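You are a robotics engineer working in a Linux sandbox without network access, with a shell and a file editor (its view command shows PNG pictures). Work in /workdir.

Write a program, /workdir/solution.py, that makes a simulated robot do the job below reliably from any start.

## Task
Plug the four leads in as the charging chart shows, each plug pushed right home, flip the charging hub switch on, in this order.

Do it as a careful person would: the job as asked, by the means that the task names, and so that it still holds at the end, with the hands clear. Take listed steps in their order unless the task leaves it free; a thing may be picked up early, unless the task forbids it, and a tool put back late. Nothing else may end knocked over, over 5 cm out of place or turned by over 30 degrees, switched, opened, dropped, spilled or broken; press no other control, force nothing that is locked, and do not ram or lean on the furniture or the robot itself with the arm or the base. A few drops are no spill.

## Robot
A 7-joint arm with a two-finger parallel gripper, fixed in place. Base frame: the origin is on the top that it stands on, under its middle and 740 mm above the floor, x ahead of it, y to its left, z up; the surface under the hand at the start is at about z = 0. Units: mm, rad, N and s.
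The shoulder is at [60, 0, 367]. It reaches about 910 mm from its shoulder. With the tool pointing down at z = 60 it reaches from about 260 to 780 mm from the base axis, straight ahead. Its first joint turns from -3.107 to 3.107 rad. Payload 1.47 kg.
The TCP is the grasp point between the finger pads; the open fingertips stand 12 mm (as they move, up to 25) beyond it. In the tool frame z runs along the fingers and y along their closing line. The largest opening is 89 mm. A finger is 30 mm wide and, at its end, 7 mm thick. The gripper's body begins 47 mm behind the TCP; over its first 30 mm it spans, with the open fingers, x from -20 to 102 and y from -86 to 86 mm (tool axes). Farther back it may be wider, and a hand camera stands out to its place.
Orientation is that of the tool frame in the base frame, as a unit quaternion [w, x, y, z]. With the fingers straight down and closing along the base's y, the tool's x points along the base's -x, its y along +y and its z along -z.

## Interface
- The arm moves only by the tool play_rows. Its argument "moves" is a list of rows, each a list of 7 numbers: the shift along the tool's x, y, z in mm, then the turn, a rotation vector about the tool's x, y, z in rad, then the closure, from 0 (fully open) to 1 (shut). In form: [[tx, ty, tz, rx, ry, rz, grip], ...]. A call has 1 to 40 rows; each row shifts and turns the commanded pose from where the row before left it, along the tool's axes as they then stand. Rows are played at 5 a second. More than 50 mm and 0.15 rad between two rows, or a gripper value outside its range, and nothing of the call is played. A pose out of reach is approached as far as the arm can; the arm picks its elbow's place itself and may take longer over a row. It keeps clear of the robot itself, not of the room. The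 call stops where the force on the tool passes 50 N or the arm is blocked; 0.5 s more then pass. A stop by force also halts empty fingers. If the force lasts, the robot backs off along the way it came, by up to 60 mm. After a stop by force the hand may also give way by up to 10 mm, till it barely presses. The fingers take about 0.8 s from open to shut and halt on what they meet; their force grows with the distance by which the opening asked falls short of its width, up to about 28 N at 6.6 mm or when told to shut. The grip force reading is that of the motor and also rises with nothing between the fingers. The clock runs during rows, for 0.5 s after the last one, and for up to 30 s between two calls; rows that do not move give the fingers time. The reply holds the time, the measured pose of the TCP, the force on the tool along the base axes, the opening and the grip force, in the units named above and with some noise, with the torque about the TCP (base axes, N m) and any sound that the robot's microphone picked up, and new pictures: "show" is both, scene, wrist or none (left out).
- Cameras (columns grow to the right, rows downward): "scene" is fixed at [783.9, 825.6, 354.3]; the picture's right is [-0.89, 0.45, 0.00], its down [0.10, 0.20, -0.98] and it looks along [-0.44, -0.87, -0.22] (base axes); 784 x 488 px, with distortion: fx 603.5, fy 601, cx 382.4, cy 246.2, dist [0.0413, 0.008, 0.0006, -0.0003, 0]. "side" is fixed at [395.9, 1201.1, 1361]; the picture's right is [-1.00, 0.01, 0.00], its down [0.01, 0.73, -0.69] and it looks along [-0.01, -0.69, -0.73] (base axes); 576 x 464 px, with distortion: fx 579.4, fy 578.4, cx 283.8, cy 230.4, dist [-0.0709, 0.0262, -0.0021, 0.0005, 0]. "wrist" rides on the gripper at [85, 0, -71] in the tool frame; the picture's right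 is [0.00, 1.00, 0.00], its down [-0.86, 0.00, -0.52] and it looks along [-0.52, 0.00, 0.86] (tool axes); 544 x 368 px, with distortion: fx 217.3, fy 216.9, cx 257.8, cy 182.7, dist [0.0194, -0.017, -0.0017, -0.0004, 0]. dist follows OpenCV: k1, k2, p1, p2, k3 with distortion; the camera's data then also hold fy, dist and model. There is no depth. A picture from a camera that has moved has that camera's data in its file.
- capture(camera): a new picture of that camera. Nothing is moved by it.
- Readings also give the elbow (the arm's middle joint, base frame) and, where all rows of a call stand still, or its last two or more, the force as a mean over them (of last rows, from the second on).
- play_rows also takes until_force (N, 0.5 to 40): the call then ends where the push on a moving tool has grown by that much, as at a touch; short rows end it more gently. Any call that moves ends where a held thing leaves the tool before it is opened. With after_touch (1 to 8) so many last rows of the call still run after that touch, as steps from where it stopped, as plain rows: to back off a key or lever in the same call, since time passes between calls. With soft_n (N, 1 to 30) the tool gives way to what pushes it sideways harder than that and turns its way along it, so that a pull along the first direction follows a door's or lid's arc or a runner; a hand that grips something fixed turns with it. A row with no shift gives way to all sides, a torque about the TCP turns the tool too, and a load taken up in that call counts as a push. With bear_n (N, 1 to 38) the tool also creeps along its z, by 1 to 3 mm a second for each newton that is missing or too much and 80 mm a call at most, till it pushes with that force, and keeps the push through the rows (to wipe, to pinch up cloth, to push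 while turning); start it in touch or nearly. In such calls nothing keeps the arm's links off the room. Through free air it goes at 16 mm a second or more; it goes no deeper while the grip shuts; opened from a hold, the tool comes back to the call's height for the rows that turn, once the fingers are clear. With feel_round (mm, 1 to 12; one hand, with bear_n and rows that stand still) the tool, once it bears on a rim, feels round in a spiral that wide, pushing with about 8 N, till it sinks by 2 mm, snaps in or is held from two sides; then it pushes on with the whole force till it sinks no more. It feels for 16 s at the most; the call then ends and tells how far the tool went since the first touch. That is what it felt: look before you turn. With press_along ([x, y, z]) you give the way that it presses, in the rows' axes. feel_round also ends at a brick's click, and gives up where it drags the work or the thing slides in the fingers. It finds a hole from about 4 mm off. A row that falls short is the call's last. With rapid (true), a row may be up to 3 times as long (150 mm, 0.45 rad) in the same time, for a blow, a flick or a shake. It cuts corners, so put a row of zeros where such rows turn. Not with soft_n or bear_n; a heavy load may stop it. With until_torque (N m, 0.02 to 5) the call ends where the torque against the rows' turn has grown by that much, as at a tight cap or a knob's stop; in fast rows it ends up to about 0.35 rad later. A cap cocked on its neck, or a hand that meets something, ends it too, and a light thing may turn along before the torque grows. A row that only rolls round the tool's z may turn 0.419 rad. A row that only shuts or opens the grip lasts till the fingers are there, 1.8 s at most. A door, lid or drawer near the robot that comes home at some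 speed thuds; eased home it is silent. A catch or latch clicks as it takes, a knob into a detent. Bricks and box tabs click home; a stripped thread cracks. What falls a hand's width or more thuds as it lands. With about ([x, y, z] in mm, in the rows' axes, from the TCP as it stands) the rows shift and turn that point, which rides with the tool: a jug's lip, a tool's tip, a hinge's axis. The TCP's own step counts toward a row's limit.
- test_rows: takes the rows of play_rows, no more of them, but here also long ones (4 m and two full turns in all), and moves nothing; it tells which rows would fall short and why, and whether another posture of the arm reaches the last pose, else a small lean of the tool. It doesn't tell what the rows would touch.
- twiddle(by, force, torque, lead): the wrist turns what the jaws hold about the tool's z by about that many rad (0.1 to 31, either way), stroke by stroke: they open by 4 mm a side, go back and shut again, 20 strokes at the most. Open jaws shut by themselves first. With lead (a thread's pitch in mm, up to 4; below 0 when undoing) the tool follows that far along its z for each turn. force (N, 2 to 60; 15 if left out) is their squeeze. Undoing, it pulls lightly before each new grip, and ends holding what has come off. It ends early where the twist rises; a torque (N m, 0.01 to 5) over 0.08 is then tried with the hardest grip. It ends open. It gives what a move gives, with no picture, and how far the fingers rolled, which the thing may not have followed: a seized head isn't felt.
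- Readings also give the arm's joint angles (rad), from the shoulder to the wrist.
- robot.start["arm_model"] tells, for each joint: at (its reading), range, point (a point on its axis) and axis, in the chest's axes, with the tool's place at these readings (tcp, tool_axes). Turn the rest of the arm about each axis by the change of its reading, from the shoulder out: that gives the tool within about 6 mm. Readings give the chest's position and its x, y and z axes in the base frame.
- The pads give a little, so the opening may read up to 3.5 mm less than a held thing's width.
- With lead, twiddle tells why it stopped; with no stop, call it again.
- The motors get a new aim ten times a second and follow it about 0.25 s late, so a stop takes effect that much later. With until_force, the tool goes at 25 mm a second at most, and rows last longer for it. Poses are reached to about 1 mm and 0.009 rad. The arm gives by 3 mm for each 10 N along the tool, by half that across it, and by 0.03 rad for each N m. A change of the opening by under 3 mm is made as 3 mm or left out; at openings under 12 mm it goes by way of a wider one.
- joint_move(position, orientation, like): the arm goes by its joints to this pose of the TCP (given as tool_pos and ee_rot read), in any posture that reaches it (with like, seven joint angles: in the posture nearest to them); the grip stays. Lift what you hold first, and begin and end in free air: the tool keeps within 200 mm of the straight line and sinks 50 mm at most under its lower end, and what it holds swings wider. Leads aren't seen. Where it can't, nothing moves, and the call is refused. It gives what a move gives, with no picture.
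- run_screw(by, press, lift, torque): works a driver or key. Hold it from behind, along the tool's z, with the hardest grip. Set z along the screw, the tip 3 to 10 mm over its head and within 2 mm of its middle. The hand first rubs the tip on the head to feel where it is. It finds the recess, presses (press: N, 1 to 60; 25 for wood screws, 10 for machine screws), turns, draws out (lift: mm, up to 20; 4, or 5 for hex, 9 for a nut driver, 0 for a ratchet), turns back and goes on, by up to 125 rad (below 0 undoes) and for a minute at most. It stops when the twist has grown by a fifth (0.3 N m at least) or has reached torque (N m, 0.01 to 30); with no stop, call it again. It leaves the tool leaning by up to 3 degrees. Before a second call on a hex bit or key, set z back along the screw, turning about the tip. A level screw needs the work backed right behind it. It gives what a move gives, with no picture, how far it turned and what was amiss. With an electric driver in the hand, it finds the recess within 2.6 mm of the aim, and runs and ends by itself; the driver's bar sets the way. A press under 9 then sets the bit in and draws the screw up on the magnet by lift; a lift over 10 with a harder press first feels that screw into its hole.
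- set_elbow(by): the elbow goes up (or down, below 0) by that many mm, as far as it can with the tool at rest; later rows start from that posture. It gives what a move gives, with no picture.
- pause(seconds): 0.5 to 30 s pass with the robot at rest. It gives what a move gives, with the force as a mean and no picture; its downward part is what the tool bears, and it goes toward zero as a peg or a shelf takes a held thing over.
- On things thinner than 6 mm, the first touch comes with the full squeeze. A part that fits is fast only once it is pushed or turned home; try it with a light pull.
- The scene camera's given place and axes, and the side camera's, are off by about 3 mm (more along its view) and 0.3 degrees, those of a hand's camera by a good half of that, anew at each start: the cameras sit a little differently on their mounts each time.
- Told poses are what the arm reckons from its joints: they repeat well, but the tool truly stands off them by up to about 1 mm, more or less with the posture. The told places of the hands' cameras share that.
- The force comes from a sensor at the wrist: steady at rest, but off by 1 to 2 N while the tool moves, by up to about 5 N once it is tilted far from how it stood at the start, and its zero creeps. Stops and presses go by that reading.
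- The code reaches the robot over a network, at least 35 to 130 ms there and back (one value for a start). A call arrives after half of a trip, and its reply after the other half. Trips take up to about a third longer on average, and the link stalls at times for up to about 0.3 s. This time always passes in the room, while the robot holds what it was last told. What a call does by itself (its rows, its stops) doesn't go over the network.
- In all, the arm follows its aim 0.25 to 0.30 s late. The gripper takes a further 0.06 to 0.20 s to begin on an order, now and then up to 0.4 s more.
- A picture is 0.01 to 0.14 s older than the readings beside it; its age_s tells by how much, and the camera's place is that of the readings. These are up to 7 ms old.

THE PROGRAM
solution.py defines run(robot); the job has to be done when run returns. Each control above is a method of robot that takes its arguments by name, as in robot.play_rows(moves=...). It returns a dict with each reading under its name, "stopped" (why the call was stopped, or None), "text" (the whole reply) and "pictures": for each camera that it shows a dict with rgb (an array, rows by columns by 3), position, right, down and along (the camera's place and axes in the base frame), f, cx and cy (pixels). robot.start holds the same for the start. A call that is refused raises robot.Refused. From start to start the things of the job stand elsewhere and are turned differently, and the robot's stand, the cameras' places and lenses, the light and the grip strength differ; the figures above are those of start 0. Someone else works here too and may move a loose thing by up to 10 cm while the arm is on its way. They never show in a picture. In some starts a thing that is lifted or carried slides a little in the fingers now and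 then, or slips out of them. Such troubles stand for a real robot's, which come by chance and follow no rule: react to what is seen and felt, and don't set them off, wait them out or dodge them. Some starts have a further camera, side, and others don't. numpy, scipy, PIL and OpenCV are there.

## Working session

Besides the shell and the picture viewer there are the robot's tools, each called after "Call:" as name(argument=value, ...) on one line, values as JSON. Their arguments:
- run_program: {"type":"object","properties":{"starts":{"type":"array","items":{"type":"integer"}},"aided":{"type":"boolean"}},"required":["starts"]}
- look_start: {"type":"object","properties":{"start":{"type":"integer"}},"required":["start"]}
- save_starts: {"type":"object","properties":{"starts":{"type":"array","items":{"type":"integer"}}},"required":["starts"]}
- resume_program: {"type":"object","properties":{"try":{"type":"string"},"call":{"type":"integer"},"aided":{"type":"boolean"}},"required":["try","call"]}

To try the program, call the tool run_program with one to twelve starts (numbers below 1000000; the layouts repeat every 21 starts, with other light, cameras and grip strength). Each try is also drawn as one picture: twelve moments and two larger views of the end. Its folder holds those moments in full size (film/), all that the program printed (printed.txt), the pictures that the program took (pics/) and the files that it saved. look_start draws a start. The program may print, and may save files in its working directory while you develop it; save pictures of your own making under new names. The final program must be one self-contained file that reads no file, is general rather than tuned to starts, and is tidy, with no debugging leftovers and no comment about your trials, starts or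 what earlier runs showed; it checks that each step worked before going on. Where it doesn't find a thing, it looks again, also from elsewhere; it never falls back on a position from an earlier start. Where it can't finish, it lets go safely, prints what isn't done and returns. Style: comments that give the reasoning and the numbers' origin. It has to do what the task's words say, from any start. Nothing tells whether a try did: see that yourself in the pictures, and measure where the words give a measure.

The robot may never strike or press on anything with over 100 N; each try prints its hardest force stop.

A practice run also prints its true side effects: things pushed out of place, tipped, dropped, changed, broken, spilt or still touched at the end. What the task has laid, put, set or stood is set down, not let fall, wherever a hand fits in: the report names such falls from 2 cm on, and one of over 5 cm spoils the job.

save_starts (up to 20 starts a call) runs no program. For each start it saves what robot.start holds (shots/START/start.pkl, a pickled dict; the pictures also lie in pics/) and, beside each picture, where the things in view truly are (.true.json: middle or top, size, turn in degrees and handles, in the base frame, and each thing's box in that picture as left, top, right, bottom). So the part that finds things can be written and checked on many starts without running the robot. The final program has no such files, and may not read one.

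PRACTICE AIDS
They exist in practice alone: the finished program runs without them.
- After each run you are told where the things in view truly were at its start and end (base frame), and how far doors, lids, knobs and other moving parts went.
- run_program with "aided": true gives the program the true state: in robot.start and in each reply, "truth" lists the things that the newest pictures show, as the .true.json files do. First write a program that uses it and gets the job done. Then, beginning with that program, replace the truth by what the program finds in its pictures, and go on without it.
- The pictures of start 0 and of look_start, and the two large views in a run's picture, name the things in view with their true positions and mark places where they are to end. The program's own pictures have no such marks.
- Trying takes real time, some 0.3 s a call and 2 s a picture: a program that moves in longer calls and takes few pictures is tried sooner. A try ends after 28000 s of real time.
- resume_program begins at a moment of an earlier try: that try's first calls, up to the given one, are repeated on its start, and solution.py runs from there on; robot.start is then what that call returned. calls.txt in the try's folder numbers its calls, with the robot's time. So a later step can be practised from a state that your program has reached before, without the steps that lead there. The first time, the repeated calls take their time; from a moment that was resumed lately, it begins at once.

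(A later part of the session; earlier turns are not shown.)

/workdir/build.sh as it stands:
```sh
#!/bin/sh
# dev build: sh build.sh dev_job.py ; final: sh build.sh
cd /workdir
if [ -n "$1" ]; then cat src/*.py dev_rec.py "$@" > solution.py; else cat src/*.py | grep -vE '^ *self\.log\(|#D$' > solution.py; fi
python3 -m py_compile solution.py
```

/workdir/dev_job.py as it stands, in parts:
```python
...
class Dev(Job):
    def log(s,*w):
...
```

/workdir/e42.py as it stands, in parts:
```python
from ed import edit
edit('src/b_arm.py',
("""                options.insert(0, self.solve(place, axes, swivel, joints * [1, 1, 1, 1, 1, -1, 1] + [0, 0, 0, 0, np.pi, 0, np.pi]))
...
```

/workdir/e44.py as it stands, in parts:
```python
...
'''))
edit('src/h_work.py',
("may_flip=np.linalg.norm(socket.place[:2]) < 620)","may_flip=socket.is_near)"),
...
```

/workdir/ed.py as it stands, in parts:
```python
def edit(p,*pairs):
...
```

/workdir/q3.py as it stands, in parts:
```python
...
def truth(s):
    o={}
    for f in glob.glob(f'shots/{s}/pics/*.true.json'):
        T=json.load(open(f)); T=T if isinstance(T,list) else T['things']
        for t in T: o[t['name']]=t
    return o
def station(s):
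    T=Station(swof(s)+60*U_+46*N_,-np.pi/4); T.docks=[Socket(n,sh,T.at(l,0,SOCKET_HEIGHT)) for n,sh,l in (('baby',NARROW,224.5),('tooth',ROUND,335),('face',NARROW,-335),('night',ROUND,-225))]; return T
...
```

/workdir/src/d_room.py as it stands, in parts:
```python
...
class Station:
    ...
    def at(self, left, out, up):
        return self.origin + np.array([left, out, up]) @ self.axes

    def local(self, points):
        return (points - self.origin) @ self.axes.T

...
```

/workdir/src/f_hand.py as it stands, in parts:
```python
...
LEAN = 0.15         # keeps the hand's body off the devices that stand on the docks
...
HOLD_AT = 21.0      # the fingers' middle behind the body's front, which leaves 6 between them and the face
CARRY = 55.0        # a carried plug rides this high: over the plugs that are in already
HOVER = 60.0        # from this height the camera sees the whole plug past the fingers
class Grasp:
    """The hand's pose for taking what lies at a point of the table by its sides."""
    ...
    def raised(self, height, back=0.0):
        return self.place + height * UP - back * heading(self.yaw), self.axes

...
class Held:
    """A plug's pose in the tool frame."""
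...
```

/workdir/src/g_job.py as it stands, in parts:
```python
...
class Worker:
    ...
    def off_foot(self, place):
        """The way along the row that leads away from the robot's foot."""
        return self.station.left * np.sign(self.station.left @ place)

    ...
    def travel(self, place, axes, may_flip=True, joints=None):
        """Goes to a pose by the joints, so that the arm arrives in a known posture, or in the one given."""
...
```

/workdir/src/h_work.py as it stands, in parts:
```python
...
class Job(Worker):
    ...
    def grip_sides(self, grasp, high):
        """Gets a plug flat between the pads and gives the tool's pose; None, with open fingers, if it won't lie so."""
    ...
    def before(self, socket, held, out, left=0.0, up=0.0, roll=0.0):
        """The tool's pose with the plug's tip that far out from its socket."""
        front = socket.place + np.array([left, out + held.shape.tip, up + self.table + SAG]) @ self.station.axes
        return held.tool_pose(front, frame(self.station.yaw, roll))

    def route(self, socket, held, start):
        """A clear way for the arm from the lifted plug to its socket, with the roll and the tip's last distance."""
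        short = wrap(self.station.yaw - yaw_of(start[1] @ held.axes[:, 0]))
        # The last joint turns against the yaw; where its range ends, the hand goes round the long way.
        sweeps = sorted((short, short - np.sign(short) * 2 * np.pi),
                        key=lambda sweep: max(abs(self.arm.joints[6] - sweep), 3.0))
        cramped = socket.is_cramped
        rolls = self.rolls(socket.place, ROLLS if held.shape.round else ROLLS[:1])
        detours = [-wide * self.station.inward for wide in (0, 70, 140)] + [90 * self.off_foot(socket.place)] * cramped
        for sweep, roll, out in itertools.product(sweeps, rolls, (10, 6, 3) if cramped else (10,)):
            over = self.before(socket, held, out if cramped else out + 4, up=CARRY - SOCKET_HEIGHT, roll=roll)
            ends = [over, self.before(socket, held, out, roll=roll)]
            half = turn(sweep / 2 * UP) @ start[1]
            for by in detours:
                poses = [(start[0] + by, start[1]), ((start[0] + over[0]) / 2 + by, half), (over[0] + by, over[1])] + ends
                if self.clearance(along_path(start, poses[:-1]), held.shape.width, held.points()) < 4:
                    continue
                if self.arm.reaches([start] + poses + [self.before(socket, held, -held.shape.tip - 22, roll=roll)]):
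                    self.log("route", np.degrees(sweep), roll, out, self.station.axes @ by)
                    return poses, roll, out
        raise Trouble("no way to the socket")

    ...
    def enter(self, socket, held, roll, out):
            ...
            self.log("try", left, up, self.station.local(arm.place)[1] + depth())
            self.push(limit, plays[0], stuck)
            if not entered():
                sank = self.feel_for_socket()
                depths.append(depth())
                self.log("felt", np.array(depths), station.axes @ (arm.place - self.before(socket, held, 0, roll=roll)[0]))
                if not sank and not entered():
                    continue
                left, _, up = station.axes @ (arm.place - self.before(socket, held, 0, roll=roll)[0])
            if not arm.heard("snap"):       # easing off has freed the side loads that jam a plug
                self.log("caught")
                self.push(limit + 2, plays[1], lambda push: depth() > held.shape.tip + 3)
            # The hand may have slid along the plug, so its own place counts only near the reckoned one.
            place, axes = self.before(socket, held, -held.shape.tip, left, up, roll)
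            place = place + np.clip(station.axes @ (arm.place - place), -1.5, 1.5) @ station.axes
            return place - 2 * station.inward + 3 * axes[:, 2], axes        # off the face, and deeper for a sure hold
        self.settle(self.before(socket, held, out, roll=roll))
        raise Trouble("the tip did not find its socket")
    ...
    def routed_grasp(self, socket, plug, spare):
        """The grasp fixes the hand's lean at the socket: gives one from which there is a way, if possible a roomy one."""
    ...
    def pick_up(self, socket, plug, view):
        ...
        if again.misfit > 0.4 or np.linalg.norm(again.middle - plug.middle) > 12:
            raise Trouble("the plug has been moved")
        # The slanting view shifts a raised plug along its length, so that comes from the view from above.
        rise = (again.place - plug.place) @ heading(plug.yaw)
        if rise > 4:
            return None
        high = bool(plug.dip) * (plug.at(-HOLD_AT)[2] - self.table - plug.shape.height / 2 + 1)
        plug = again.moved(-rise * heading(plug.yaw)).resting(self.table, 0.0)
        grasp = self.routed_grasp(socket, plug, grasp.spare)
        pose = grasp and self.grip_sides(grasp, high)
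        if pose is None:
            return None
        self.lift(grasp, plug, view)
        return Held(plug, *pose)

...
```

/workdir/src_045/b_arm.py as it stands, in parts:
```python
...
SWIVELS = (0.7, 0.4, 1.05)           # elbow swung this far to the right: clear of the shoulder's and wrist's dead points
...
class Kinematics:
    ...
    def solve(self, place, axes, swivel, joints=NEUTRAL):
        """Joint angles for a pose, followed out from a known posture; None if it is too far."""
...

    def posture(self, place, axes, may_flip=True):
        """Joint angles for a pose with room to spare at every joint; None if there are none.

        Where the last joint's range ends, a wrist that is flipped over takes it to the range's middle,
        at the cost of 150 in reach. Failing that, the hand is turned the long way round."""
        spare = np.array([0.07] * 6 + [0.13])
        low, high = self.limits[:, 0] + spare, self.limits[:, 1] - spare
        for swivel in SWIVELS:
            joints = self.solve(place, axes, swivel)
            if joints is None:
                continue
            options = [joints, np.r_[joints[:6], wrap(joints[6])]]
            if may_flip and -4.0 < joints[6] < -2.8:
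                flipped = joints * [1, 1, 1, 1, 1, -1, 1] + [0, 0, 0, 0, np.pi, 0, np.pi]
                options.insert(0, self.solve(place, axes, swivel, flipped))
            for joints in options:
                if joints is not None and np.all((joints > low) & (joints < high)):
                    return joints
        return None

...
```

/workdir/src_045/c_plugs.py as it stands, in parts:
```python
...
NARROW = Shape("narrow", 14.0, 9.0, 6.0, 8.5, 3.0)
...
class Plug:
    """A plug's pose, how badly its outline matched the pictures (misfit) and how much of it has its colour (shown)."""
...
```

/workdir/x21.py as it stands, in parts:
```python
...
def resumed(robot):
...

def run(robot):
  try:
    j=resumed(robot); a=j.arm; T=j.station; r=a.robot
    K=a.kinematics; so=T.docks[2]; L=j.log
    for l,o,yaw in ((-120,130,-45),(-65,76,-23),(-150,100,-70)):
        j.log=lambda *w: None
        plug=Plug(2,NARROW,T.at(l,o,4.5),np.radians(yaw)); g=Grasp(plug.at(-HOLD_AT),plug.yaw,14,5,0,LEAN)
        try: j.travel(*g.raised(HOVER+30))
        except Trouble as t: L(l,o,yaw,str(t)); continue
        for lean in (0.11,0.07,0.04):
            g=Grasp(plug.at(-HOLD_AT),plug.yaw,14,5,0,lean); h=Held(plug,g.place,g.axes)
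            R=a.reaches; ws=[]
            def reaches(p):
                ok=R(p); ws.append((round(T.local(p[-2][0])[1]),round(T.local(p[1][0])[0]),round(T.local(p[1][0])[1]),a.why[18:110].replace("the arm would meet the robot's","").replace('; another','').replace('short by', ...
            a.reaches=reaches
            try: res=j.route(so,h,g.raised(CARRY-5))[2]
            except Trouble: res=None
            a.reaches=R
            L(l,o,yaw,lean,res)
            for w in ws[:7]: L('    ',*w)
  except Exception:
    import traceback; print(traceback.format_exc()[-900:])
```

Call:
resume_program(try="046_start188", call=184)

```text
start 188: the program ran to its end; ended at 237 s after 73 calls; force stops 0; side effects: none; picture: runs/053_start188/film.png
truly, at the start (base frame, mm): teal lead middle [550.0, 387.0, 2.0]; teal wide plug middle [506.0, 265.0, 5.0], turned 170.0 degrees; teal round plug middle [549.0, 257.0, 6.0], turned 170.0 degrees; orange lead middle [191.0, 167.0, 3.0]; orange wide plug middle [261.0, 276.0, 5.0], turned -42.0 degrees; orange narrow plug middle [292.0, 246.0, 5.0], turned -46.0 degrees; purple lead middle [420.0, 406.0, 2.0]; purple wide plug middle [322.0, 321.0, 5.0], turned 141.0 degrees; purple round plug middle [356.0, 293.0, 6.0], turned 141.0 degrees; red lead middle [255.0, 136.0, 3.0]; red wide plug middle [380.0, 178.0, 5.0], turned -75.0 degrees; red narrow plug middle [382.0, 134.0, 5.0], turned -82.0 degrees; charging hub switch middle [487.0, 65.0, 56.0], turned to -0.0 degrees (shut 0.0, open 20.0); charging chart middle [660.0, -23.0, 133.0], turned -135.0 degrees
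truly, at the end (base frame, mm): teal lead middle [543.0, 344.0, 14.0]; teal wide plug middle [500.0, 165.0, 30.0], turned -135.0 degrees; teal round plug middle [722.0, 388.0, 30.0], turned -135.0 degrees; orange lead middle [217.0, 158.0, 3.0]; orange wide plug middle [261.0, 276.0, 5.0], turned -42.0 degrees; orange narrow plug middle [309.0, 255.0, 5.0], turned -27.0 degrees; purple lead middle [420.0, 406.0, 2.0]; purple wide plug middle [322.0, 321.0, 5.0], turned 141.0 degrees; purple round plug middle [356.0, 293.0, 6.0], turned 141.0 degrees; red lead middle [342.0, 167.0, 10.0]; red wide plug middle [470.0, 137.0, 30.0], turned -132.0 degrees; red narrow plug middle [399.0, 245.0, 6.0], turned -21.0 degrees; charging hub switch middle [487.0, 65.0, 56.0], turned to -0.0 degrees (shut 0.0, open 20.0); charging chart middle [660.0, -23.0, 133.0], turned -135.0 degrees
truly, parts that move: charging hub switch turns from 0 (shut) to 20 (open) degrees: -0 at the start, -0 to -0 on the way, -0 at the end
```

```bash
cd /workdir; cat runs/053*/dev.txt | cut -c13-130
```

```text
-120 130 -45 0.11 None
     41 -120 139 row 4, 5, 6, 7 (row 4:  body;  37.0 mm and 0.0 rad; an
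     41 -30 139 row 5, 6 (row 5:  body;  4.0 mm and 0.0 rad p
     37 -120 139 row 4, 5, 6, 7 (row 4:  body;  29.0 mm and 0.0 rad; an
     37 -30 139 row 6 (row 6:  body;  23.0 mm and 0.0 rad pos
     34 -120 139 row 4, 5, 6, 7 (row 4:  body;  25.0 mm and 0.0 rad; an
     34 -30 139 row 6 (row 6:  body;  18.0 mm and 0.0 rad pos
     41 -120 139 row 4, 5, 6, 7 (row 4:  body;  37.0 mm and 0.0 rad; an
-120 130 -45 0.07 None
     40 -120 138 row 4, 5, 6, 7 (row 4:  body;  98.0 mm and 0.0 rad; an
     40 -30 138 row 5, 6, 7 (row 5:  body;  90.0 mm and 0.0 rad; anoth
     36 -120 138 row 4, 5, 6, 7 (row 4:  body;  89.0 mm and 0.0 rad; an
     36 -30 138 row 4, 5, 6, 7 (row 4:  body;  4.0 mm and 0.0 rad; ano
     33 -120 138 row 4, 5, 6, 7 (row 4:  body;  80.0 mm and 0.0 rad; an
     33 -30 138 row 5, 6, 7 (row 5:  body;  89.0 mm and 0.0 rad; anoth
     40 -120 138 row 4, 5, 6, 7 (row 4:  body;  98.0 mm and 0.0 rad; an
-120 130 -45 0.04 None
     39 -120 137 row 4, 5, 6, 7 (row 4:  body;  118.0 mm and 0.0 rad; a
     39 -30 137 row 5, 6, 7 (row 5:  body;  91.0 mm and 0.0 rad; anoth
     35 -120 137 row 4, 5, 6, 7 (row 4:  body;  117.0 mm and 0.0 rad; a
     35 -30 137 row 5, 6, 7 (row 5:  body;  87.0 mm and 0.0 rad; anoth
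     32 -120 137 row 4, 5, 6, 7 (row 4:  body;  111.0 mm and 0.0 rad; a
     32 -120 207 row 3, 4, 5, 6, 7 (row 3:  body;  26.0 mm and 0.0 rad;
     32 -30 137 row 5, 6, 7 (row 5:  body;  83.0 mm and 0.0 rad; anoth
-65 76 -23 0.11 None
     41 -68 84 row 4, 5, 6 (row 4:  body;  6.0 mm and 0.0 rad; anothe
     41 22 84 row 5, 6 (row 5:  body;  4.0 mm and 0.0 rad p
     37 -68 84 row 6 (row 6:  body;  25.0 mm and 0.0 rad pos
     37 22 84 row 6 (row 6:  body;  22.0 mm and 0.0 rad pos
     34 -68 84 row 6 (row 6:  body;  13.0 mm and 0.0 rad pos
     34 22 84 row 6 (row 6:  body;  13.0 mm and 0.0 rad pos
-65 76 -23 0.07 6
     40 -68 83 row 6 (row 6:  body;  21.0 mm and 0.0 rad pos
     40 22 83 row 6 (row 6:  body;  21.0 mm and 0.0 rad pos
     36 -68 83 ach
-65 76 -23 0.04 6
     39 -68 83 row 6 (row 6:  body;  4.0 mm and 0.0 rad post
     39 22 83 row 6 (row 6:  body;  4.0 mm and 0.0 rad post
     35 -68 83 ach
-150 100 -70 0.11 3
     41 -146 108 row 4, 6, 7 (row 4:  body;  101.0 mm and 0.209 rad; an
     41 -56 108 row 6 (row 6:  body;  24.0 mm and 0.0 rad pos
     37 -146 108 row 6 (row 6:  body;  22.0 mm and 0.0 rad pos
     37 -56 108 row 6 (row 6:  body;  21.0 mm and 0.0 rad pos
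     34 -146 108 row 6, 7 (row 6: joint 1 at its end (1 is at the shoulder);  25.0 mm and 0.0 rad; an
     34 -56 108 ach
-150 100 -70 0.07 None
     40 -147 107 row 4, 5, 6, 7 (row 4:  body;  101.0 mm and 0.209 rad;
     40 -57 107 row 5, 6, 7 (row 5:  body;  76.0 mm and 0.0 rad; anoth
     36 -147 107 row 4, 5, 6, 7 (row 4:  body;  102.0 mm and 0.209 rad;
     36 -57 107 row 5, 6, 7 (row 5:  body;  67.0 mm and 0.0 rad; anoth
     33 -147 107 row 4, 5, 6, 7 (row 4:  body;  101.0 mm and 0.209 rad;
     33 -57 107 row 5, 6, 7 (row 5:  body;  66.0 mm and 0.0 rad; anoth
-150 100 -70 0.04 None
     39 -147 106 row 3, 4, 5, 6, 7 (row 3:  body;  8.0 mm and 0.017 rad
     39 -57 106 row 5, 6, 7 (row 5:  body;  89.0 mm and 0.0 rad; anoth
     35 -147 106 row 3, 4, 5, 6, 7 (row 3:  body;  7.0 mm and 0.017 rad
     35 -57 106 row 5, 6, 7 (row 5:  body;  84.0 mm and 0.0 rad; anoth
     32 -147 106 row 3, 4, 5, 6, 7 (row 3:  body;  7.0 mm and 0.017 rad
     32 -147 176 row 3, 4, 5, 6, 7 (row 3:  body;  30.0 mm and 0.07 rad
     32 -57 106 row 5, 6 (row 5:  body;  63.0 mm and 0.0 rad 
```

```bash
cd /workdir; python3 - <<'E'
from ed import edit
edit('src/h_work.py',
("""        detours = [-wide * self.station.inward for wide in (0, 70, 140)] + [90 * self.off_foot(socket.place)] * cramped
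""","""        detours = [-wide * self.station.inward for wide in (0, 70, 140)]
        if cramped:     # the elbow's place at the end depends on the way that the hand took
            detours += [wide * self.off_foot(socket.place) for wide in (90, 180)]
"""))
s=open('x18.py').read()
head=s[:s.index('def run(robot):')]
open('x21.py','w').write(head+'''
def run(robot):
  try:
    j=resumed(robot); a=j.arm; T=j.station; r=a.robot
    K=a.kinematics; so=T.docks[2]; L=j.log
    j.log=lambda *w: None
    for l,o,yaw in ((-120,130,-45),(-150,100,-70),(-200,90,-100),(-200,80,-45),(-160,160,-120),(-100,90,-140)):
      for sw in (0.7,0.35,0.1,1.1):
        plug=Plug(2,NARROW,T.at(l,o,4.5),np.radians(yaw)); g=Grasp(plug.at(-HOLD_AT),plug.yaw,14,5,0,LEAN)
        q=K.solve(*g.raised(HOVER+30),sw)
        if q is None: continue
        try: j.travel(*g.raised(HOVER+30),joints=q)
        except Trouble as t: L(l,o,yaw,str(t)); continue
        res=[]
        for lean in (0.11,0.07):
            g=Grasp(plug.at(-HOLD_AT),plug.yaw,14,5,0,lean); h=Held(plug,g.place,g.axes)
            try: p,_,out=j.route(so,h,g.raised(CARRY-5)); res.append((out,round(T.local(p[0][0])[0]-T.local(g.place)[0])))
            except Trouble: res.append(None)
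        L(l,o,yaw,sw,a.joints,res)
  except Exception:
    import traceback; print(traceback.format_exc()[-900:])
''')
E
sh build.sh dev_job.py x21.py
```

```text
(no output)
```

Call:
resume_program(try="046_start188", call=184)

```text
start 188: the program ran to its end; ended at 328 s after 631 calls; force stops 0; side effects: none; picture: runs/054_start188/film.png
truly, at the start (base frame, mm): teal lead middle [550.0, 387.0, 2.0]; teal wide plug middle [506.0, 265.0, 5.0], turned 170.0 degrees; teal round plug middle [549.0, 257.0, 6.0], turned 170.0 degrees; orange lead middle [191.0, 167.0, 3.0]; orange wide plug middle [261.0, 276.0, 5.0], turned -42.0 degrees; orange narrow plug middle [292.0, 246.0, 5.0], turned -46.0 degrees; purple lead middle [420.0, 406.0, 2.0]; purple wide plug middle [322.0, 321.0, 5.0], turned 141.0 degrees; purple round plug middle [356.0, 293.0, 6.0], turned 141.0 degrees; red lead middle [255.0, 136.0, 3.0]; red wide plug middle [380.0, 178.0, 5.0], turned -75.0 degrees; red narrow plug middle [382.0, 134.0, 5.0], turned -82.0 degrees; charging hub switch middle [487.0, 65.0, 56.0], turned to -0.0 degrees (shut 0.0, open 20.0); charging chart middle [660.0, -23.0, 133.0], turned -135.0 degrees
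truly, at the end (base frame, mm): teal lead middle [543.0, 344.0, 14.0]; teal wide plug middle [500.0, 165.0, 30.0], turned -135.0 degrees; teal round plug middle [722.0, 388.0, 30.0], turned -135.0 degrees; orange lead middle [217.0, 158.0, 3.0]; orange wide plug middle [261.0, 276.0, 5.0], turned -42.0 degrees; orange narrow plug middle [309.0, 255.0, 5.0], turned -27.0 degrees; purple lead middle [420.0, 406.0, 2.0]; purple wide plug middle [322.0, 321.0, 5.0], turned 141.0 degrees; purple round plug middle [356.0, 293.0, 6.0], turned 141.0 degrees; red lead middle [342.0, 167.0, 10.0]; red wide plug middle [470.0, 137.0, 30.0], turned -132.0 degrees; red narrow plug middle [399.0, 245.0, 6.0], turned -21.0 degrees; charging hub switch middle [487.0, 65.0, 56.0], turned to -0.0 degrees (shut 0.0, open 20.0); charging chart middle [660.0, -23.0, 133.0], turned -135.0 degrees
truly, parts that move: charging hub switch turns from 0 (shut) to 20 (open) degrees: -0 at the start, -0 to -0 on the way, -0 at the end
```

```bash
cd /workdir; cat runs/054*/dev.txt | cut -c13-130
```

```text
-120 130 -45 0.7 [-1.14 0.7 1.58 2.77 -1.32 0.87 -0.79] [None, None]
-120 130 -45 0.35 [-1.18 0.37 1.63 2.8 -1.08 0.59 -0.92] [None, (3, 90)]
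-120 130 -45 0.1 [-1.46 0.13 1.95 2.85 -0.75 0.4 -1.16] [None, (6, 90)]
-120 130 -45 1.1 [-1.13 1.06 1.58 2.76 -1.47 1.21 -0.74] [None, (6, 90)]
-150 100 -70 0.7 [-1.3 0.69 1.61 2.79 -1.25 0.9 -0.52] [None, None]
-150 100 -70 0.35 [-1.38 0.36 1.72 2.83 -0.98 0.62 -0.69] [None, (6, 0)]
-150 100 -70 0.1 [-1.72 0.15 2.11 2.86 -0.68 0.45 -0.9] [(3, 90), (6, 0)]
-150 100 -70 1.1 [-1.28 1.06 1.59 2.77 -1.42 1.24 -0.44] [None, (3, 90)]
-200 90 -100 0.7 [-1.54 0.72 1.7 2.87 -1.2 0.94 -0.15] [None, None]
-200 90 -100 0.35 [-1.68 0.42 1.87 2.9 -0.95 0.69 -0.31] [None, None]
-200 90 -100 0.1 [-2.18 0.22 2.44 2.95 -0.58 0.51 -0.58] [None, None]
-200 90 -100 1.1 [-1.49 1.08 1.63 2.85 -1.37 1.27 -0.06] [None, None]
-200 80 -45 0.7 [-2.34 0.29 2.46 3.05 -0.95 0.37 -1.33] [None, None]
-200 80 -45 0.35 [-2.34 0.29 2.45 3.05 -0.93 0.38 -1.35] [None, None]
-200 80 -45 0.1 [-2.4 0.28 2.52 3.05 -0.91 0.36 -1.35] [None, None]
-200 80 -45 1.1 [-2.33 0.29 2.45 3.04 -0.93 0.38 -1.35] [None, None]
-160 160 -120 0.7 [-1.16 0.69 1.61 2.78 -1.06 0.91 0.35] [None, (3, 90)]
-160 160 -120 0.35 [-1.24 0.37 1.73 2.82 -0.76 0.67 0.14] [None, (3, 90)]
-160 160 -120 0.1 [-1.61 0.15 2.18 2.86 -0.38 0.54 -0.12] [None, (6, 90)]
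-160 160 -120 1.1 [-1.13 1.06 1.58 2.75 -1.27 1.23 0.48] [None, (3, 90)]
-100 90 -140 0.7 [-0.99 0.68 1.36 2.52 -0.96 0.91 0.44] [None, (3, 0)]
-100 90 -140 0.35 [-0.8 0.35 1.17 2.56 -0.6 0.69 0.19] [None, (3, 0)]
-100 90 -140 0.1 [-0.26 0.16 0.67 2.58 -0.25 0.6 -0.07] [None, (3, 0)]
-100 90 -140 1.1 [-1.05 1.05 1.46 2.48 -1.22 1.23 0.6] [None, (3, 0)]
```

```bash
cd /workdir; python3 - <<'E'
from ed import edit
edit('src/h_work.py',
("""        detours = [-wide * self.station.inward for wide in (0, 70, 140)]
        if cramped:     # the elbow's place at the end depends on the way that the hand took
            detours += [wide * self.off_foot(socket.place) for wide in (90, 180)]
""","""        detours = [-wide * self.station.inward for wide in (0, 70, 140)] + [90 * self.off_foot(socket.place)] * cramped
"""),
("""        grasp = self.routed_grasp(socket, plug, grasp.spare)
        pose = grasp and self.grip_sides(grasp, high)
""","""        hover, spare = grasp.raised(HOVER), grasp.spare
        grasp = self.routed_grasp(socket, plug, spare)
        if grasp is None and socket.is_cramped:     # with its elbow upright, the arm folds up closer to its base
            self.travel(*hover, joints=arm.kinematics.posture(*hover, swivels=(0.1,)))
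            grasp = self.routed_grasp(socket, plug, spare)
        pose = grasp and self.grip_sides(grasp, high)
"""))
edit('src/b_arm.py',
("def posture(self, place, axes, may_flip=True):","def posture(self, place, axes, may_flip=True, swivels=SWIVELS):"),
("        for swivel in SWIVELS:\n","        for swivel in swivels:\n"))
E
cat x16.py; grep -n "def routed_grasp" -A14 src/h_work.py
```

```text
import random
RND=random.Random()
_e=Job.enter
def enter(s,so,*a):
    global GRIP_PUSH,FAR_PUSH
    if not hasattr(s,'seeded'): s.seeded=1; RND.seed(float(s.station.origin[0]))
    if not hasattr(so,'mode'): so.mode=RND.choice(['rear','rear','out','skew'])
    GRIP_PUSH,FAR_PUSH=(9.0,9.0) if so.mode=='rear' else (19.0,13.0)
    s.log('MODE',so.name,so.mode); return _e(s,so,*a)
Job.enter=enter
_f=Job.finish
def finish(s,so,snapped=False):
    if snapped and so.mode=='skew':
        a=s.arm; R=turn([0,0,0.2*RND.choice((-1,1))]); c=so.place
        a.move([(c+R@(a.aim-c),R@a.aim_axes)],step=2,spin=.03,until_force=12); s.log('skewed',a.force,a.stopped,a.sounds)
    r=_f(s,so,snapped); t=s.arm.robot.truth
    return r
Job.finish=finish
_p=Job.plug_in
def plug_in(s,so,plug,over):
    _p(s,so,plug,over)
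    if so.home and so.mode=='out':
        so.mode='plain'; so.home=so.latched=False; s.log('FORCED OUT',so.name); s.take_out(so,s.held,over); s.log('after',so.filled,so.latched)
Job.plug_in=plug_in
_q=Job.square_up
def square_up(s,so): s.log('square',so.name); _q(s,so)
Job.square_up=square_up
449:    def routed_grasp(self, socket, plug, spare):
450-        """The grasp fixes the hand's lean at the socket: gives one from which there is a way, if possible a roomy one."""
451-        found = None
452-        for lean in (LEAN, *LESS_LEANS) if socket.is_cramped else (LEAN,):
453-            grasp = Grasp(plug.at(-HOLD_AT), plug.yaw, plug.shape.width, spare, self.table, lean)
454-            with contextlib.suppress(Trouble):
455-                _, _, out = self.route(socket, Held(plug, grasp.place, grasp.axes), grasp.raised(CARRY - 5))
456-                found = grasp
457-                if out > 3:
458-                    break
459-        return found
460-
461-    def pick_up(self, socket, plug, view):
462-        """Takes a plug for plugging in; None if it does not lie well for that."""
463-        arm = self.arm
```

```bash
cd /workdir; python3 - <<'E'
from ed import edit
edit('src/h_work.py',
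("""                left, _, up = station.axes @ (arm.place - self.before(socket, held, 0, roll=roll)[0])
""","""                aside, _, up = station.axes @ (arm.place - self.before(socket, held, 0, roll=roll)[0])
                socket.place, left = socket.place + np.clip(aside, -3, 3) * station.left, 0.0
"""))
E
cat > x22.py <<'E'
import random
RND=random.Random()
_e=Job.enter
def enter(s,so,*a):
    if not hasattr(s,'seeded'): s.seeded=1; RND.seed(float(s.station.origin[0]))
    sw=s.arm.robot.truth['charging hub switch']['centre']
    if not hasattr(so,'off') and not (abs(sw[0]-487)<2 and abs(sw[1]-65)<2):
        t=RND.uniform(0,6.28); so.off=3.0*np.array([np.cos(t),0,np.sin(t)])
        so.place=so.place+so.off@s.station.axes
        s.log('OFFSET',so.name,so.off)
    return _e(s,so,*a)
Job.enter=enter
E
sh build.sh dev_job.py x22.py
```

```text
(no output)
```

Call:
run_program(starts=[209,230,210,201,203,194,197,206], aided=true)

```text
start 209: the program ran to its end; ended at 653 s after 497 calls; force stops 0; side effects: none; picture: runs/055_start209/film.png
truly, at the start (base frame, mm): teal lead middle [550.0, 387.0, 2.0]; teal wide plug middle [506.0, 265.0, 5.0], turned 170.0 degrees; teal round plug middle [549.0, 257.0, 6.0], turned 170.0 degrees; orange lead middle [191.0, 167.0, 3.0]; orange wide plug middle [261.0, 276.0, 5.0], turned -42.0 degrees; orange narrow plug middle [292.0, 246.0, 5.0], turned -46.0 degrees; purple lead middle [420.0, 406.0, 2.0]; purple wide plug middle [322.0, 321.0, 5.0], turned 141.0 degrees; purple round plug middle [356.0, 293.0, 6.0], turned 141.0 degrees; red lead middle [255.0, 136.0, 3.0]; red wide plug middle [380.0, 178.0, 5.0], turned -75.0 degrees; red narrow plug middle [382.0, 134.0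, 5.0], turned -82.0 degrees; charging hub switch middle [487.0, 65.0, 56.0], turned to -0.0 degrees (shut 0.0, open 20.0); charging chart middle [660.0, -23.0, 133.0], turned -135.0 degrees
truly, at the end (base frame, mm): teal lead middle [543.0, 343.0, 14.0]; teal wide plug middle [499.0, 165.0, 30.0], turned -136.0 degrees; teal round plug middle [722.0, 388.0, 30.0], turned -134.0 degrees; orange lead middle [599.0, 316.0, 12.0]; orange wide plug middle [528.0, 194.0, 30.0], turned -135.0 degrees; orange narrow plug middle [644.0, 311.0, 30.0], turned -135.0 degrees; purple lead middle [326.0, 136.0, 15.0]; purple wide plug middle [443.0, 109.0, 30.0], turned -134.0 degrees; purple round plug middle [327.0, -8.0, 30.0], turned -135.0 degrees; red lead middle [293.0, 97.0, 12.0]; red wide plug middle [471.0, 137.0, 30.0], turned -135.0 degrees; red narrow plug middle [248.0, -84.0, 30.0], turned -137.0 degrees; charging hub switch middle [486.0, 65.0, 56.0], turned to 20.0 degrees (shut 0.0, open 20.0); charging chart middle [660.0, -23.0, 133.0], turned -135.0 degrees
truly, parts that move: charging hub switch turns from 0 (shut) to 20 (open) degrees: -0 at the start, -0 to 20 on the way, 20 at the end
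True [] 1

start 230: the program ran to its end; ended at 641 s after 516 calls; force stops 0; side effects: none; picture: runs/055_start230/film.png
truly, at the start (base frame, mm): teal lead middle [550.0, 387.0, 2.0]; teal wide plug middle [506.0, 265.0, 5.0], turned 170.0 degrees; teal round plug middle [549.0, 257.0, 6.0], turned 170.0 degrees; orange lead middle [191.0, 167.0, 3.0]; orange wide plug middle [261.0, 276.0, 5.0], turned -42.0 degrees; orange narrow plug middle [292.0, 246.0, 5.0], turned -46.0 degrees; purple lead middle [420.0, 406.0, 2.0]; purple wide plug middle [322.0, 321.0, 5.0], turned 141.0 degrees; purple round plug middle [356.0, 293.0, 6.0], turned 141.0 degrees; red lead middle [255.0, 136.0, 3.0]; red wide plug middle [380.0, 178.0, 5.0], turned -75.0 degrees; red narrow plug middle [382.0, 134.0, 5.0], turned -82.0 degrees; charging hub switch middle [487.0, 65.0, 56.0], turned to -0.0 degrees (shut 0.0, open 20.0); charging chart middle [660.0, -23.0, 133.0], turned -135.0 degrees
truly, at the end (base frame, mm): teal lead middle [544.0, 344.0, 13.0]; teal wide plug middle [499.0, 165.0, 30.0], turned -135.0 degrees; teal round plug middle [722.0, 388.0, 30.0], turned -135.0 degrees; orange lead middle [598.0, 316.0, 12.0]; orange wide plug middle [528.0, 194.0, 30.0], turned -135.0 degrees; orange narrow plug middle [643.0, 311.0, 30.0], turned -135.0 degrees; purple lead middle [327.0, 136.0, 15.0]; purple wide plug middle [443.0, 108.0, 30.0], turned -135.0 degrees; purple round plug middle [327.0, -8.0, 30.0], turned -135.0 degrees; red lead middle [292.0, 95.0, 12.0]; red wide plug middle [471.0, 137.0, 30.0], turned -134.0 degrees; red narrow plug middle [248.0, -85.0, 30.0], turned -135.0 degrees; charging hub switch middle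 [486.0, 65.0, 56.0], turned to 20.0 degrees (shut 0.0, open 20.0); charging chart middle [660.0, -23.0, 133.0], turned -135.0 degrees
truly, parts that move: charging hub switch turns from 0 (shut) to 20 (open) degrees: -0 at the start, -0 to 20 on the way, 20 at the end
True [] 1

start 210: the program ran to its end; ended at 667 s after 515 calls; force stops 0; side effects: none; picture: runs/055_start210/film.png
truly, at the start (base frame, mm): teal lead middle [567.0, 221.0, 2.0]; teal wide plug middle [497.0, 111.0, 5.0], turned 157.0 degrees; teal round plug middle [538.0, 94.0, 6.0], turned 157.0 degrees; orange lead middle [209.0, 119.0, 2.0]; orange wide plug middle [327.0, 176.0, 5.0], turned -74.0 degrees; orange narrow plug middle [338.0, 133.0, 5.0], turned -74.0 degrees; purple lead middle [492.0, 293.0, 2.0]; purple wide plug middle [369.0, 250.0, 5.0], turned 119.0 degrees; purple round plug middle [390.0, 211.0, 6.0], turned 119.0 degrees; red lead middle [267.0, -65.0, 2.0]; red wide plug middle [384.0, -8.0, 5.0], turned -74.0 degrees; red narrow plug middle [395.0, -51.0, 5.0], turned -74.0 degrees; charging hub switch middle [522.0, -41.0, 56.0], turned to -0.0 degrees (shut 0.0, open 20.0)
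truly, at the end (base frame, mm): teal lead middle [586.0, 243.0, 13.0]; teal wide plug middle [535.0, 60.0, 30.0], turned -138.0 degrees; teal round plug middle [758.0, 283.0, 31.0], turned -138.0 degrees; orange lead middle [544.0, 223.0, 15.0]; orange wide plug middle [564.0, 88.0, 30.0], turned -137.0 degrees; orange narrow plug middle [678.0, 205.0, 31.0], turned -134.0 degrees; purple lead middle [342.0, 16.0, 15.0]; purple wide plug middle [478.0, 2.0, 30.0], turned -134.0 degrees; purple round plug middle [362.0, -114.0, 30.0], turned -136.0 degrees; red lead middle [328.0, -14.0, 13.0]; red wide plug middle [506.0, 31.0, 30.0], turned -134.0 degrees; red narrow plug middle [283.0, -191.0, 30.0], turned -136.0 degrees; charging hub switch middle [522.0, -41.0, 56.0], turned to 20.0 degrees (shut 0.0, open 20.0); charging chart middle [687.0, -150.0, 133.0], turned -136.0 degrees
truly, parts that move: charging hub switch turns from 0 (shut) to 20 (open) degrees: -0 at the start, -0 to 20 on the way, 20 at the end
True [] 1

start 201: the program ran to its end; ended at 805 s after 598 calls; force stops 0; side effects: none; picture: runs/055_start201/film.png
truly, at the start (base frame, mm): teal lead middle [585.0, 421.0, 2.0]; teal wide plug middle [505.0, 318.0, 5.0], turned 152.0 degrees; teal round plug middle [543.0, 297.0, 6.0], turned 152.0 degrees; orange lead middle [277.0, 222.0, 2.0]; orange wide plug middle [348.0, 331.0, 5.0], turned -43.0 degrees; orange narrow plug middle [380.0, 300.0, 5.0], turned -43.0 degrees; purple lead middle [512.0, 516.0, 2.0]; purple wide plug middle [426.0, 418.0, 5.0], turned 148.0 degrees; purple round plug middle [463.0, 395.0, 6.0], turned 148.0 degrees; red lead middle [299.0, 115.0, 2.0]; red wide plug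 middle [385.0, 213.0, 5.0], turned -51.0 degrees; red narrow plug middle [412.0, 179.0, 5.0], turned -51.0 degrees; charging hub switch middle [522.0, 100.0, 56.0], turned to -0.0 degrees (shut 0.0, open 20.0)
truly, at the end (base frame, mm): teal lead middle [579.0, 379.0, 12.0]; teal wide plug middle [535.0, 201.0, 30.0], turned -136.0 degrees; teal round plug middle [757.0, 423.0, 30.0], turned -134.0 degrees; orange lead middle [541.0, 350.0, 17.0]; orange wide plug middle [563.0, 230.0, 30.0], turned -137.0 degrees; orange narrow plug middle [678.0, 347.0, 31.0], turned -134.0 degrees; purple lead middle [341.0, 148.0, 15.0]; purple wide plug middle [478.0, 144.0, 30.0], turned -133.0 degrees; purple round plug middle [362.0, 27.0, 31.0], turned -135.0 degrees; red lead middle [329.0, 130.0, 11.0]; red wide plug middle [506.0, 172.0, 29.0], turned -133.0 degrees; red narrow plug middle [283.0, -49.0, 30.0], turned -138.0 degrees; charging hub switch middle [522.0, 101.0, 56.0], turned to 20.0 degrees (shut 0.0, open 20.0); charging chart middle [679.0, 17.0, 133.0], turned -136.0 degrees
truly, parts that move: charging hub switch turns from 0 (shut) to 20 (open) degrees: -0 at the start, -0 to 20 on the way, 20 at the end
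True [] 3

start 203: the program ran to its end; ended at 826 s after 589 calls; force stops 0; side effects: none; picture: runs/055_start203/film.png
truly, at the start (base frame, mm): teal lead middle [639.0, 141.0, 3.0]; teal wide plug middle [518.0, 104.0, 5.0], turned 111.0 degrees; teal round plug middle [534.0, 63.0, 6.0], turned 111.0 degrees; orange lead middle [214.0, -67.0, 2.0]; orange wide plug middle [278.0, 47.0, 5.0], turned -39.0 degrees; orange narrow plug middle [311.0, 18.0, 5.0], turned -39.0 degrees; purple lead middle [540.0, 150.0, 2.0]; purple wide plug middle [411.0, 127.0, 5.0], turned 110.0 degrees; purple round plug middle [426.0, 86.0, 6.0], turned 110.0 degrees; red lead middle [389.0, -134.0, 2.0]; red wide plug middle [434.0, -20.0, 5.0], turned -18.0 degrees; red narrow plug middle [476.0, -35.0, 5.0], turned -18.0 degrees; charging hub switch middle [522.0, -112.0, 56.0], turned to -0.0 degrees (shut 0.0, open 20.0); charging chart middle [683.0, -196.0, 133.0], turned -137.0 degrees
truly, at the end (base frame, mm): teal lead middle [577.0, 170.0, 14.0]; teal wide plug middle [535.0, -11.0, 30.0], turned -136.0 degrees; teal round plug middle [757.0, 211.0, 30.0], turned -134.0 degrees; orange lead middle [544.0, 153.0, 15.0]; orange wide plug middle [563.0, 17.0, 30.0], turned -136.0 degrees; orange narrow plug middle [678.0, 134.0, 31.0], turned -133.0 degrees; purple lead middle [342.0, -61.0, 14.0]; purple wide plug middle [478.0, -68.0, 30.0], turned -134.0 degrees; purple round plug middle [362.0, -185.0, 29.0], turned -136.0 degrees; red lead middle [353.0, -107.0, 15.0]; red wide plug middle [507.0, -40.0, 30.0], turned -135.0 degrees; red narrow plug middle [283.0, -261.0, 29.0], turned -136.0 degrees; charging hub switch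 middle [522.0, -111.0, 56.0], turned to 20.0 degrees (shut 0.0, open 20.0); charging chart middle [683.0, -196.0, 133.0], turned -137.0 degrees
truly, parts that move: charging hub switch turns from 0 (shut) to 20 (open) degrees: -0 at the start, -0 to 20 on the way, 20 at the end
True [] 3

start 194: the program ran to its end; ended at 1079 s after 809 calls; force stops 0; side effects: none; picture: runs/055_start194/film.png
truly, at the start (base frame, mm): teal lead middle [535.0, 504.0, 2.0]; teal wide plug middle [489.0, 385.0, 5.0], turned 165.0 degrees; teal round plug middle [530.0, 372.0, 6.0], turned 169.0 degrees; orange lead middle [335.0, 253.0, 7.0]; orange wide plug middle [449.0, 320.0, 5.0], turned -82.0 degrees; orange narrow plug middle [454.0, 276.0, 5.0], turned -82.0 degrees; purple lead middle [457.0, 523.0, 2.0]; purple wide plug middle [365.0, 429.0, 5.0], turned 135.0 degrees; purple round plug middle [396.0, 410.0, 6.0], turned 148.0 degrees; red lead middle [277.0, 182.0, 2.0]; red wide plug middle [357.0, 285.0, 5.0], turned -47.0 degrees; red narrow plug middle [386.0, 252.0, 5.0], turned -47.0 degrees; charging hub switch middle [487.0, 136.0, 56.0], turned to -0.0 degrees (shut 0.0, open 20.0)
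truly, at the end (base frame, mm): teal lead middle [548.0, 421.0, 14.0]; teal wide plug middle [500.0, 238.0, 30.0], turned -139.0 degrees; teal round plug middle [722.0, 458.0, 30.0], turned 46.0 degrees; orange lead middle [512.0, 415.0, 13.0]; orange wide plug middle [528.0, 265.0, 30.0], turned 43.0 degrees; orange narrow plug middle [643.0, 381.0, 30.0], turned 47.0 degrees; purple lead middle [365.0, 173.0, 13.0]; purple wide plug middle [443.0, 179.0, 30.0], turned -135.0 degrees; purple round plug middle [325.0, 64.0, 31.0], turned -135.0 degrees; red lead middle [336.0, 90.0, 21.0]; red wide plug middle [471.0, 207.0, 30.0], turned -134.0 degrees; red narrow plug middle [248.0, -14.0, 30.0], turned -137.0 degrees; charging hub switch middle [486.0, 136.0, 56.0], turned to 20.0 degrees (shut 0.0, open 20.0); charging chart middle [723.0, 130.0, 133.0], turned -136.0 degrees
truly, parts that move: charging hub switch turns from 0 (shut) to 20 (open) degrees: -0 at the start, -0 to 20 on the way, 20 at the end
True [] 8

start 197: the program ran to its end; ended at 2893 s after 1922 calls; force stops 0; side effects: none; picture: runs/055_start197/film.png
truly, at the start (base frame, mm): teal lead middle [620.0, 221.0, 2.0]; teal wide plug middle [543.0, 112.0, 5.0], turned 165.0 degrees; teal round plug middle [586.0, 101.0, 6.0], turned 165.0 degrees; orange lead middle [293.0, 28.0, 2.0]; orange wide plug middle [375.0, 129.0, 5.0], turned -49.0 degrees; orange narrow plug middle [403.0, 96.0, 5.0], turned -49.0 degrees; purple lead middle [632.0, 329.0, 2.0]; purple wide plug middle [533.0, 244.0, 5.0], turned 141.0 degrees; purple round plug middle [567.0, 216.0, 6.0], turned 141.0 degrees; red lead middle [371.0, -24.0, 2.0]; red wide plug middle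 [488.0, 33.0, 5.0], turned -74.0 degrees; red narrow plug middle [499.0, -10.0, 5.0], turned -74.0 degrees; charging hub switch middle [593.0, -41.0, 56.0], turned to -0.0 degrees (shut 0.0, open 20.0); charging chart middle [741.0, -147.0, 133.0], turned -132.0 degrees; brush head box middle [390.0, -546.0, 55.0], turned -147.0 degrees
truly, at the end (base frame, mm): teal lead middle [664.0, 238.0, 18.0]; teal wide plug middle [606.0, 61.0, 30.0], turned -140.0 degrees; teal round plug middle [829.0, 305.0, 6.0], turned 55.0 degrees; orange lead middle [678.0, 239.0, 25.0]; orange wide plug middle [634.0, 88.0, 30.0], turned -137.0 degrees; orange narrow plug middle [748.0, 206.0, 29.0], turned -133.0 degrees; purple lead middle [415.0, 24.0, 14.0]; purple wide plug middle [549.0, 3.0, 30.0], turned -134.0 degrees; purple round plug middle [432.0, -114.0, 30.0], turned -136.0 degrees; red lead middle [398.0, -13.0, 15.0]; red wide plug middle [577.0, 31.0, 30.0], turned -134.0 degrees; red narrow plug middle [354.0, -191.0, 31.0], turned -136.0 degrees; charging hub switch middle [593.0, -41.0, 56.0], turned to -0.0 degrees (shut 0.0, open 20.0); charging chart middle [741.0, -147.0, 133.0], turned -132.0 degrees
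truly, parts that move: charging hub switch turns from 0 (shut) to 20 (open) degrees: -0 at the start, -0 to -0 on the way, -0 at the end
False ['tooth'] 28

start 206: the program ran to its end; ended at 926 s after 678 calls; force stops 0; side effects: none; picture: runs/055_start206/film.png
truly, at the start (base frame, mm): teal lead middle [574.0, 291.0, 4.0]; teal wide plug middle [491.0, 183.0, 5.0], turned 149.0 degrees; teal round plug middle [542.0, 171.0, 6.0], turned 150.0 degrees; orange lead middle [218.0, -11.0, 2.0]; orange wide plug middle [276.0, 105.0, 5.0], turned -36.0 degrees; orange narrow plug middle [311.0, 79.0, 5.0], turned -36.0 degrees; purple lead middle [559.0, 285.0, 3.0]; purple wide plug middle [436.0, 250.0, 5.0], turned 123.0 degrees; purple round plug middle [452.0, 205.0, 6.0], turned 115.0 degrees; red lead middle [251.0, -120.0, 2.0]; red wide plug middle [344.0, -28.0, 5.0], turned -55.0 degrees; red narrow plug middle [368.0, -65.0, 5.0], turned -55.0 degrees; charging hub switch middle [522.0, -41.0, 56.0], turned to -0.0 degrees (shut 0.0, open 20.0)
truly, at the end (base frame, mm): teal lead middle [580.0, 240.0, 13.0]; teal wide plug middle [535.0, 59.0, 30.0], turned -136.0 degrees; teal round plug middle [758.0, 282.0, 30.0], turned -135.0 degrees; orange lead middle [649.0, 213.0, 14.0]; orange wide plug middle [564.0, 89.0, 30.0], turned -139.0 degrees; orange narrow plug middle [678.0, 206.0, 31.0], turned -135.0 degrees; purple lead middle [364.0, 46.0, 29.0]; purple wide plug middle [479.0, 3.0, 30.0], turned -136.0 degrees; purple round plug middle [363.0, -113.0, 30.0], turned 41.0 degrees; red lead middle [324.0, -15.0, 12.0]; red wide plug middle [505.0, 30.0, 30.0], turned -131.0 degrees; red narrow plug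 middle [283.0, -190.0, 30.0], turned -137.0 degrees; charging hub switch middle [522.0, -41.0, 56.0], turned to 20.0 degrees (shut 0.0, open 20.0); charging chart middle [728.0, -95.0, 133.0], turned -133.0 degrees
truly, parts that move: charging hub switch turns from 0 (shut) to 20 (open) degrees: -0 at the start, -0 to 20 on the way, 20 at the end
True [] 6
```

```bash
cd /workdir; sh build.sh; for s in 210 201 203 194 197 206; do echo == $s; grep -E 'OFFSET| try | feel |felt|caught|finish|TROUBLE|come free|taken out' runs/055_start$s/dev.txt | cut -c6-150 | head -${N:-60} | awk '{printf "%s\n",$0}' > /tmp/o_$s.txt; done; grep -hE ' feel ' runs/055_*/dev.txt | cut -c13-170 | head -70; grep -h TROUBLE runs/055_*/dev.txt | cut -c13-80 | sort | uniq -c
```

```text
== 210
== 201
== 203
== 194
== 197
== 206
feel True [-0.28 -0.28 0.5]   it sank and bears again, or is held from two sides; the commanded pose i
feel False [-0.92 2.9 0.3]   the held thing left the tool; the commanded pose is now the measured one
feel True [-0.57 0.14 0.2]   it sank and bears again, or is held from two sides; the commanded pose i
feel True [0.42 -0.0 -0.2]   it sank and bears again, or is held from two sides; the commanded pose i
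feel True [0.14 -0.57 0.5]   it sank and bears again, or is held from two sides; the commanded pose i
feel True [0.2 3.0 5.1]   it sank and bears again, or is held from two sides; the commanded pose i
feel True [0.64 0.07 0.6]   it sank and bears again, or is held from two sides; the commanded pose i
feel True [-0.14 -0.57 0.2]   it sank and bears again, or is held from two sides; the commanded pose i
feel True [-0.07 -0.64 0.7]   it sank and bears again, or is held from two sides; the commanded pose i
feel True [0.57 -1.98 0.9]   it sank and bears again, or is held from two sides; the commanded pose i
feel True [-0.64 -0.07 0.1] heard: snap  it sank and bears again, or is held from two sides; the commanded pose i
feel True [0.0 -1.27 0.2]   it sank and bears again, or is held from two sides; the commanded pose i
feel False [1.4 6.1 -1.4]  
feel False [-1.6 7.7 -0.2]  
feel False [-0.8 6.5 0.4]  
feel True [0.14 0.71 0.5]   it sank and bears again, or is held from two sides; the commanded pose i
feel True [1.06 0.5 -0.7]   it sank and bears again, or is held from two sides; the commanded pose i
feel False [-1.8 7.6 -0.7]  
feel False [-0.2 5.4 -1.1]  
feel False [2.1 4.9 1.4]  
feel False [-2.3 8.2 2.0]  
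feel False [-2.1 6.1 -0.8]  
feel False [-0.4 6.8 1.7]  
feel False [-1.1 7.0 0.1]  
feel False [-0.4 6.9 2.4]  
feel False [-2.4 7.6 0.5]  
feel True [-0.21 -2.19 -0.4]   it sank and bears again, or is held from two sides; the commanded pose i
feel False [-1.6 6.9 1.3]  
feel False [-1.2 8.7 1.4]  
feel True [0.49 0.21 -0.1]   it sank and bears again, or is held from two sides; the commanded pose i
feel True [0.35 -1.34 -0.4]   it sank and bears again, or is held from two sides; the commanded pose i
feel False [-0.6 7.9 2.0]  
feel False [0.9 7.7 0.7]  
feel False [-2.1 7.1 1.4]  
feel False [1.8 5.5 0.7]  
feel True [0.07 -0.49 0.0]   it sank and bears again, or is held from two sides; the commanded pose i
feel True [1.13 0.14 -0.1]   it sank and bears again, or is held from two sides; the commanded pose i
feel True [-0.35 -0.64 1.0]   it sank and bears again, or is held from two sides; the commanded pose i
feel True [-1.27 -0.0 0.4]   it sank and bears again, or is held from two sides; the commanded pose i
feel True [0.92 -0.78 -3.2]   it sank and bears again, or is held from two sides; the commanded pose i
feel False [4.7 7.9 1.4]  
feel True [0.14 -0.28 1.6]   it sank and bears again, or is held from two sides; the commanded pose i
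feel True [-0.28 -0.0 0.8] heard: snap  it sank and bears again, or is held from two sides; the commanded pose i
feel True [-0.64 0.49 1.0]   it sank and bears again, or is held from two sides; the commanded pose i
feel True [-0.14 -0.14 0.9]   it sank and bears again, or is held from two sides; the commanded pose i
feel True [-0.49 -0.92 -0.8]   it sank and bears again, or is held from two sides; the commanded pose i
feel True [0.14 -0.42 0.4]   it sank and bears again, or is held from two sides; the commanded pose i
feel True [0.28 0.57 0.4]   it sank and bears again, or is held from two sides; the commanded pose i
feel True [0.28 -1.84 -0.3] heard: snap  it sank and bears again, or is held from two sides; the commanded pose i
feel True [-0.07 -1.06 -0.2] heard: snap  it sank and bears again, or is held from two sides; the commanded pose i
feel True [0.78 0.35 -0.2]   it sank and bears again, or is held from two sides; the commanded pose i
feel True [0.07 -0.49 -0.2]   it sank and bears again, or is held from two sides; the commanded pose i
feel True [0.28 0.14 -0.4]   it sank and bears again, or is held from two sides; the commanded pose i
feel True [-0.71 -0.42 2.5]   it sank and bears again, or is held from two sides; the commanded pose i
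feel True [0.42 -0.43 -0.4]   it sank and bears again, or is held from two sides; the commanded pose i
feel True [-0.0 -0.99 -1.0]   it sank and bears again, or is held from two sides; the commanded pose i
feel True [0.57 0.42 0.3]   it sank and bears again, or is held from two sides; the commanded pose i
feel True [-0.07 -0.21 0.9]   it sank and bears again, or is held from two sides; the commanded pose i
feel True [0.14 0.28 0.5]   it sank and bears again, or is held from two sides; the commanded pose i
feel True [0.49 -0.92 0.1]   it sank and bears again, or is held from two sides; the commanded pose i
feel True [-0.35 -0.35 0.0]   it sank and bears again, or is held from two sides; the commanded pose i
feel True [-0.56 -1.7 2.5]   it sank and bears again, or is held from two sides; the commanded pose i
      2 TROUBLE a finger landed on something
      3 TROUBLE the fingers caught nothing
      1 TROUBLE the fingers did not get behind the plug
      5 TROUBLE the fingers did not get round the plug
      2 TROUBLE the lead is caught
      5 TROUBLE the tip did not find its socket
```

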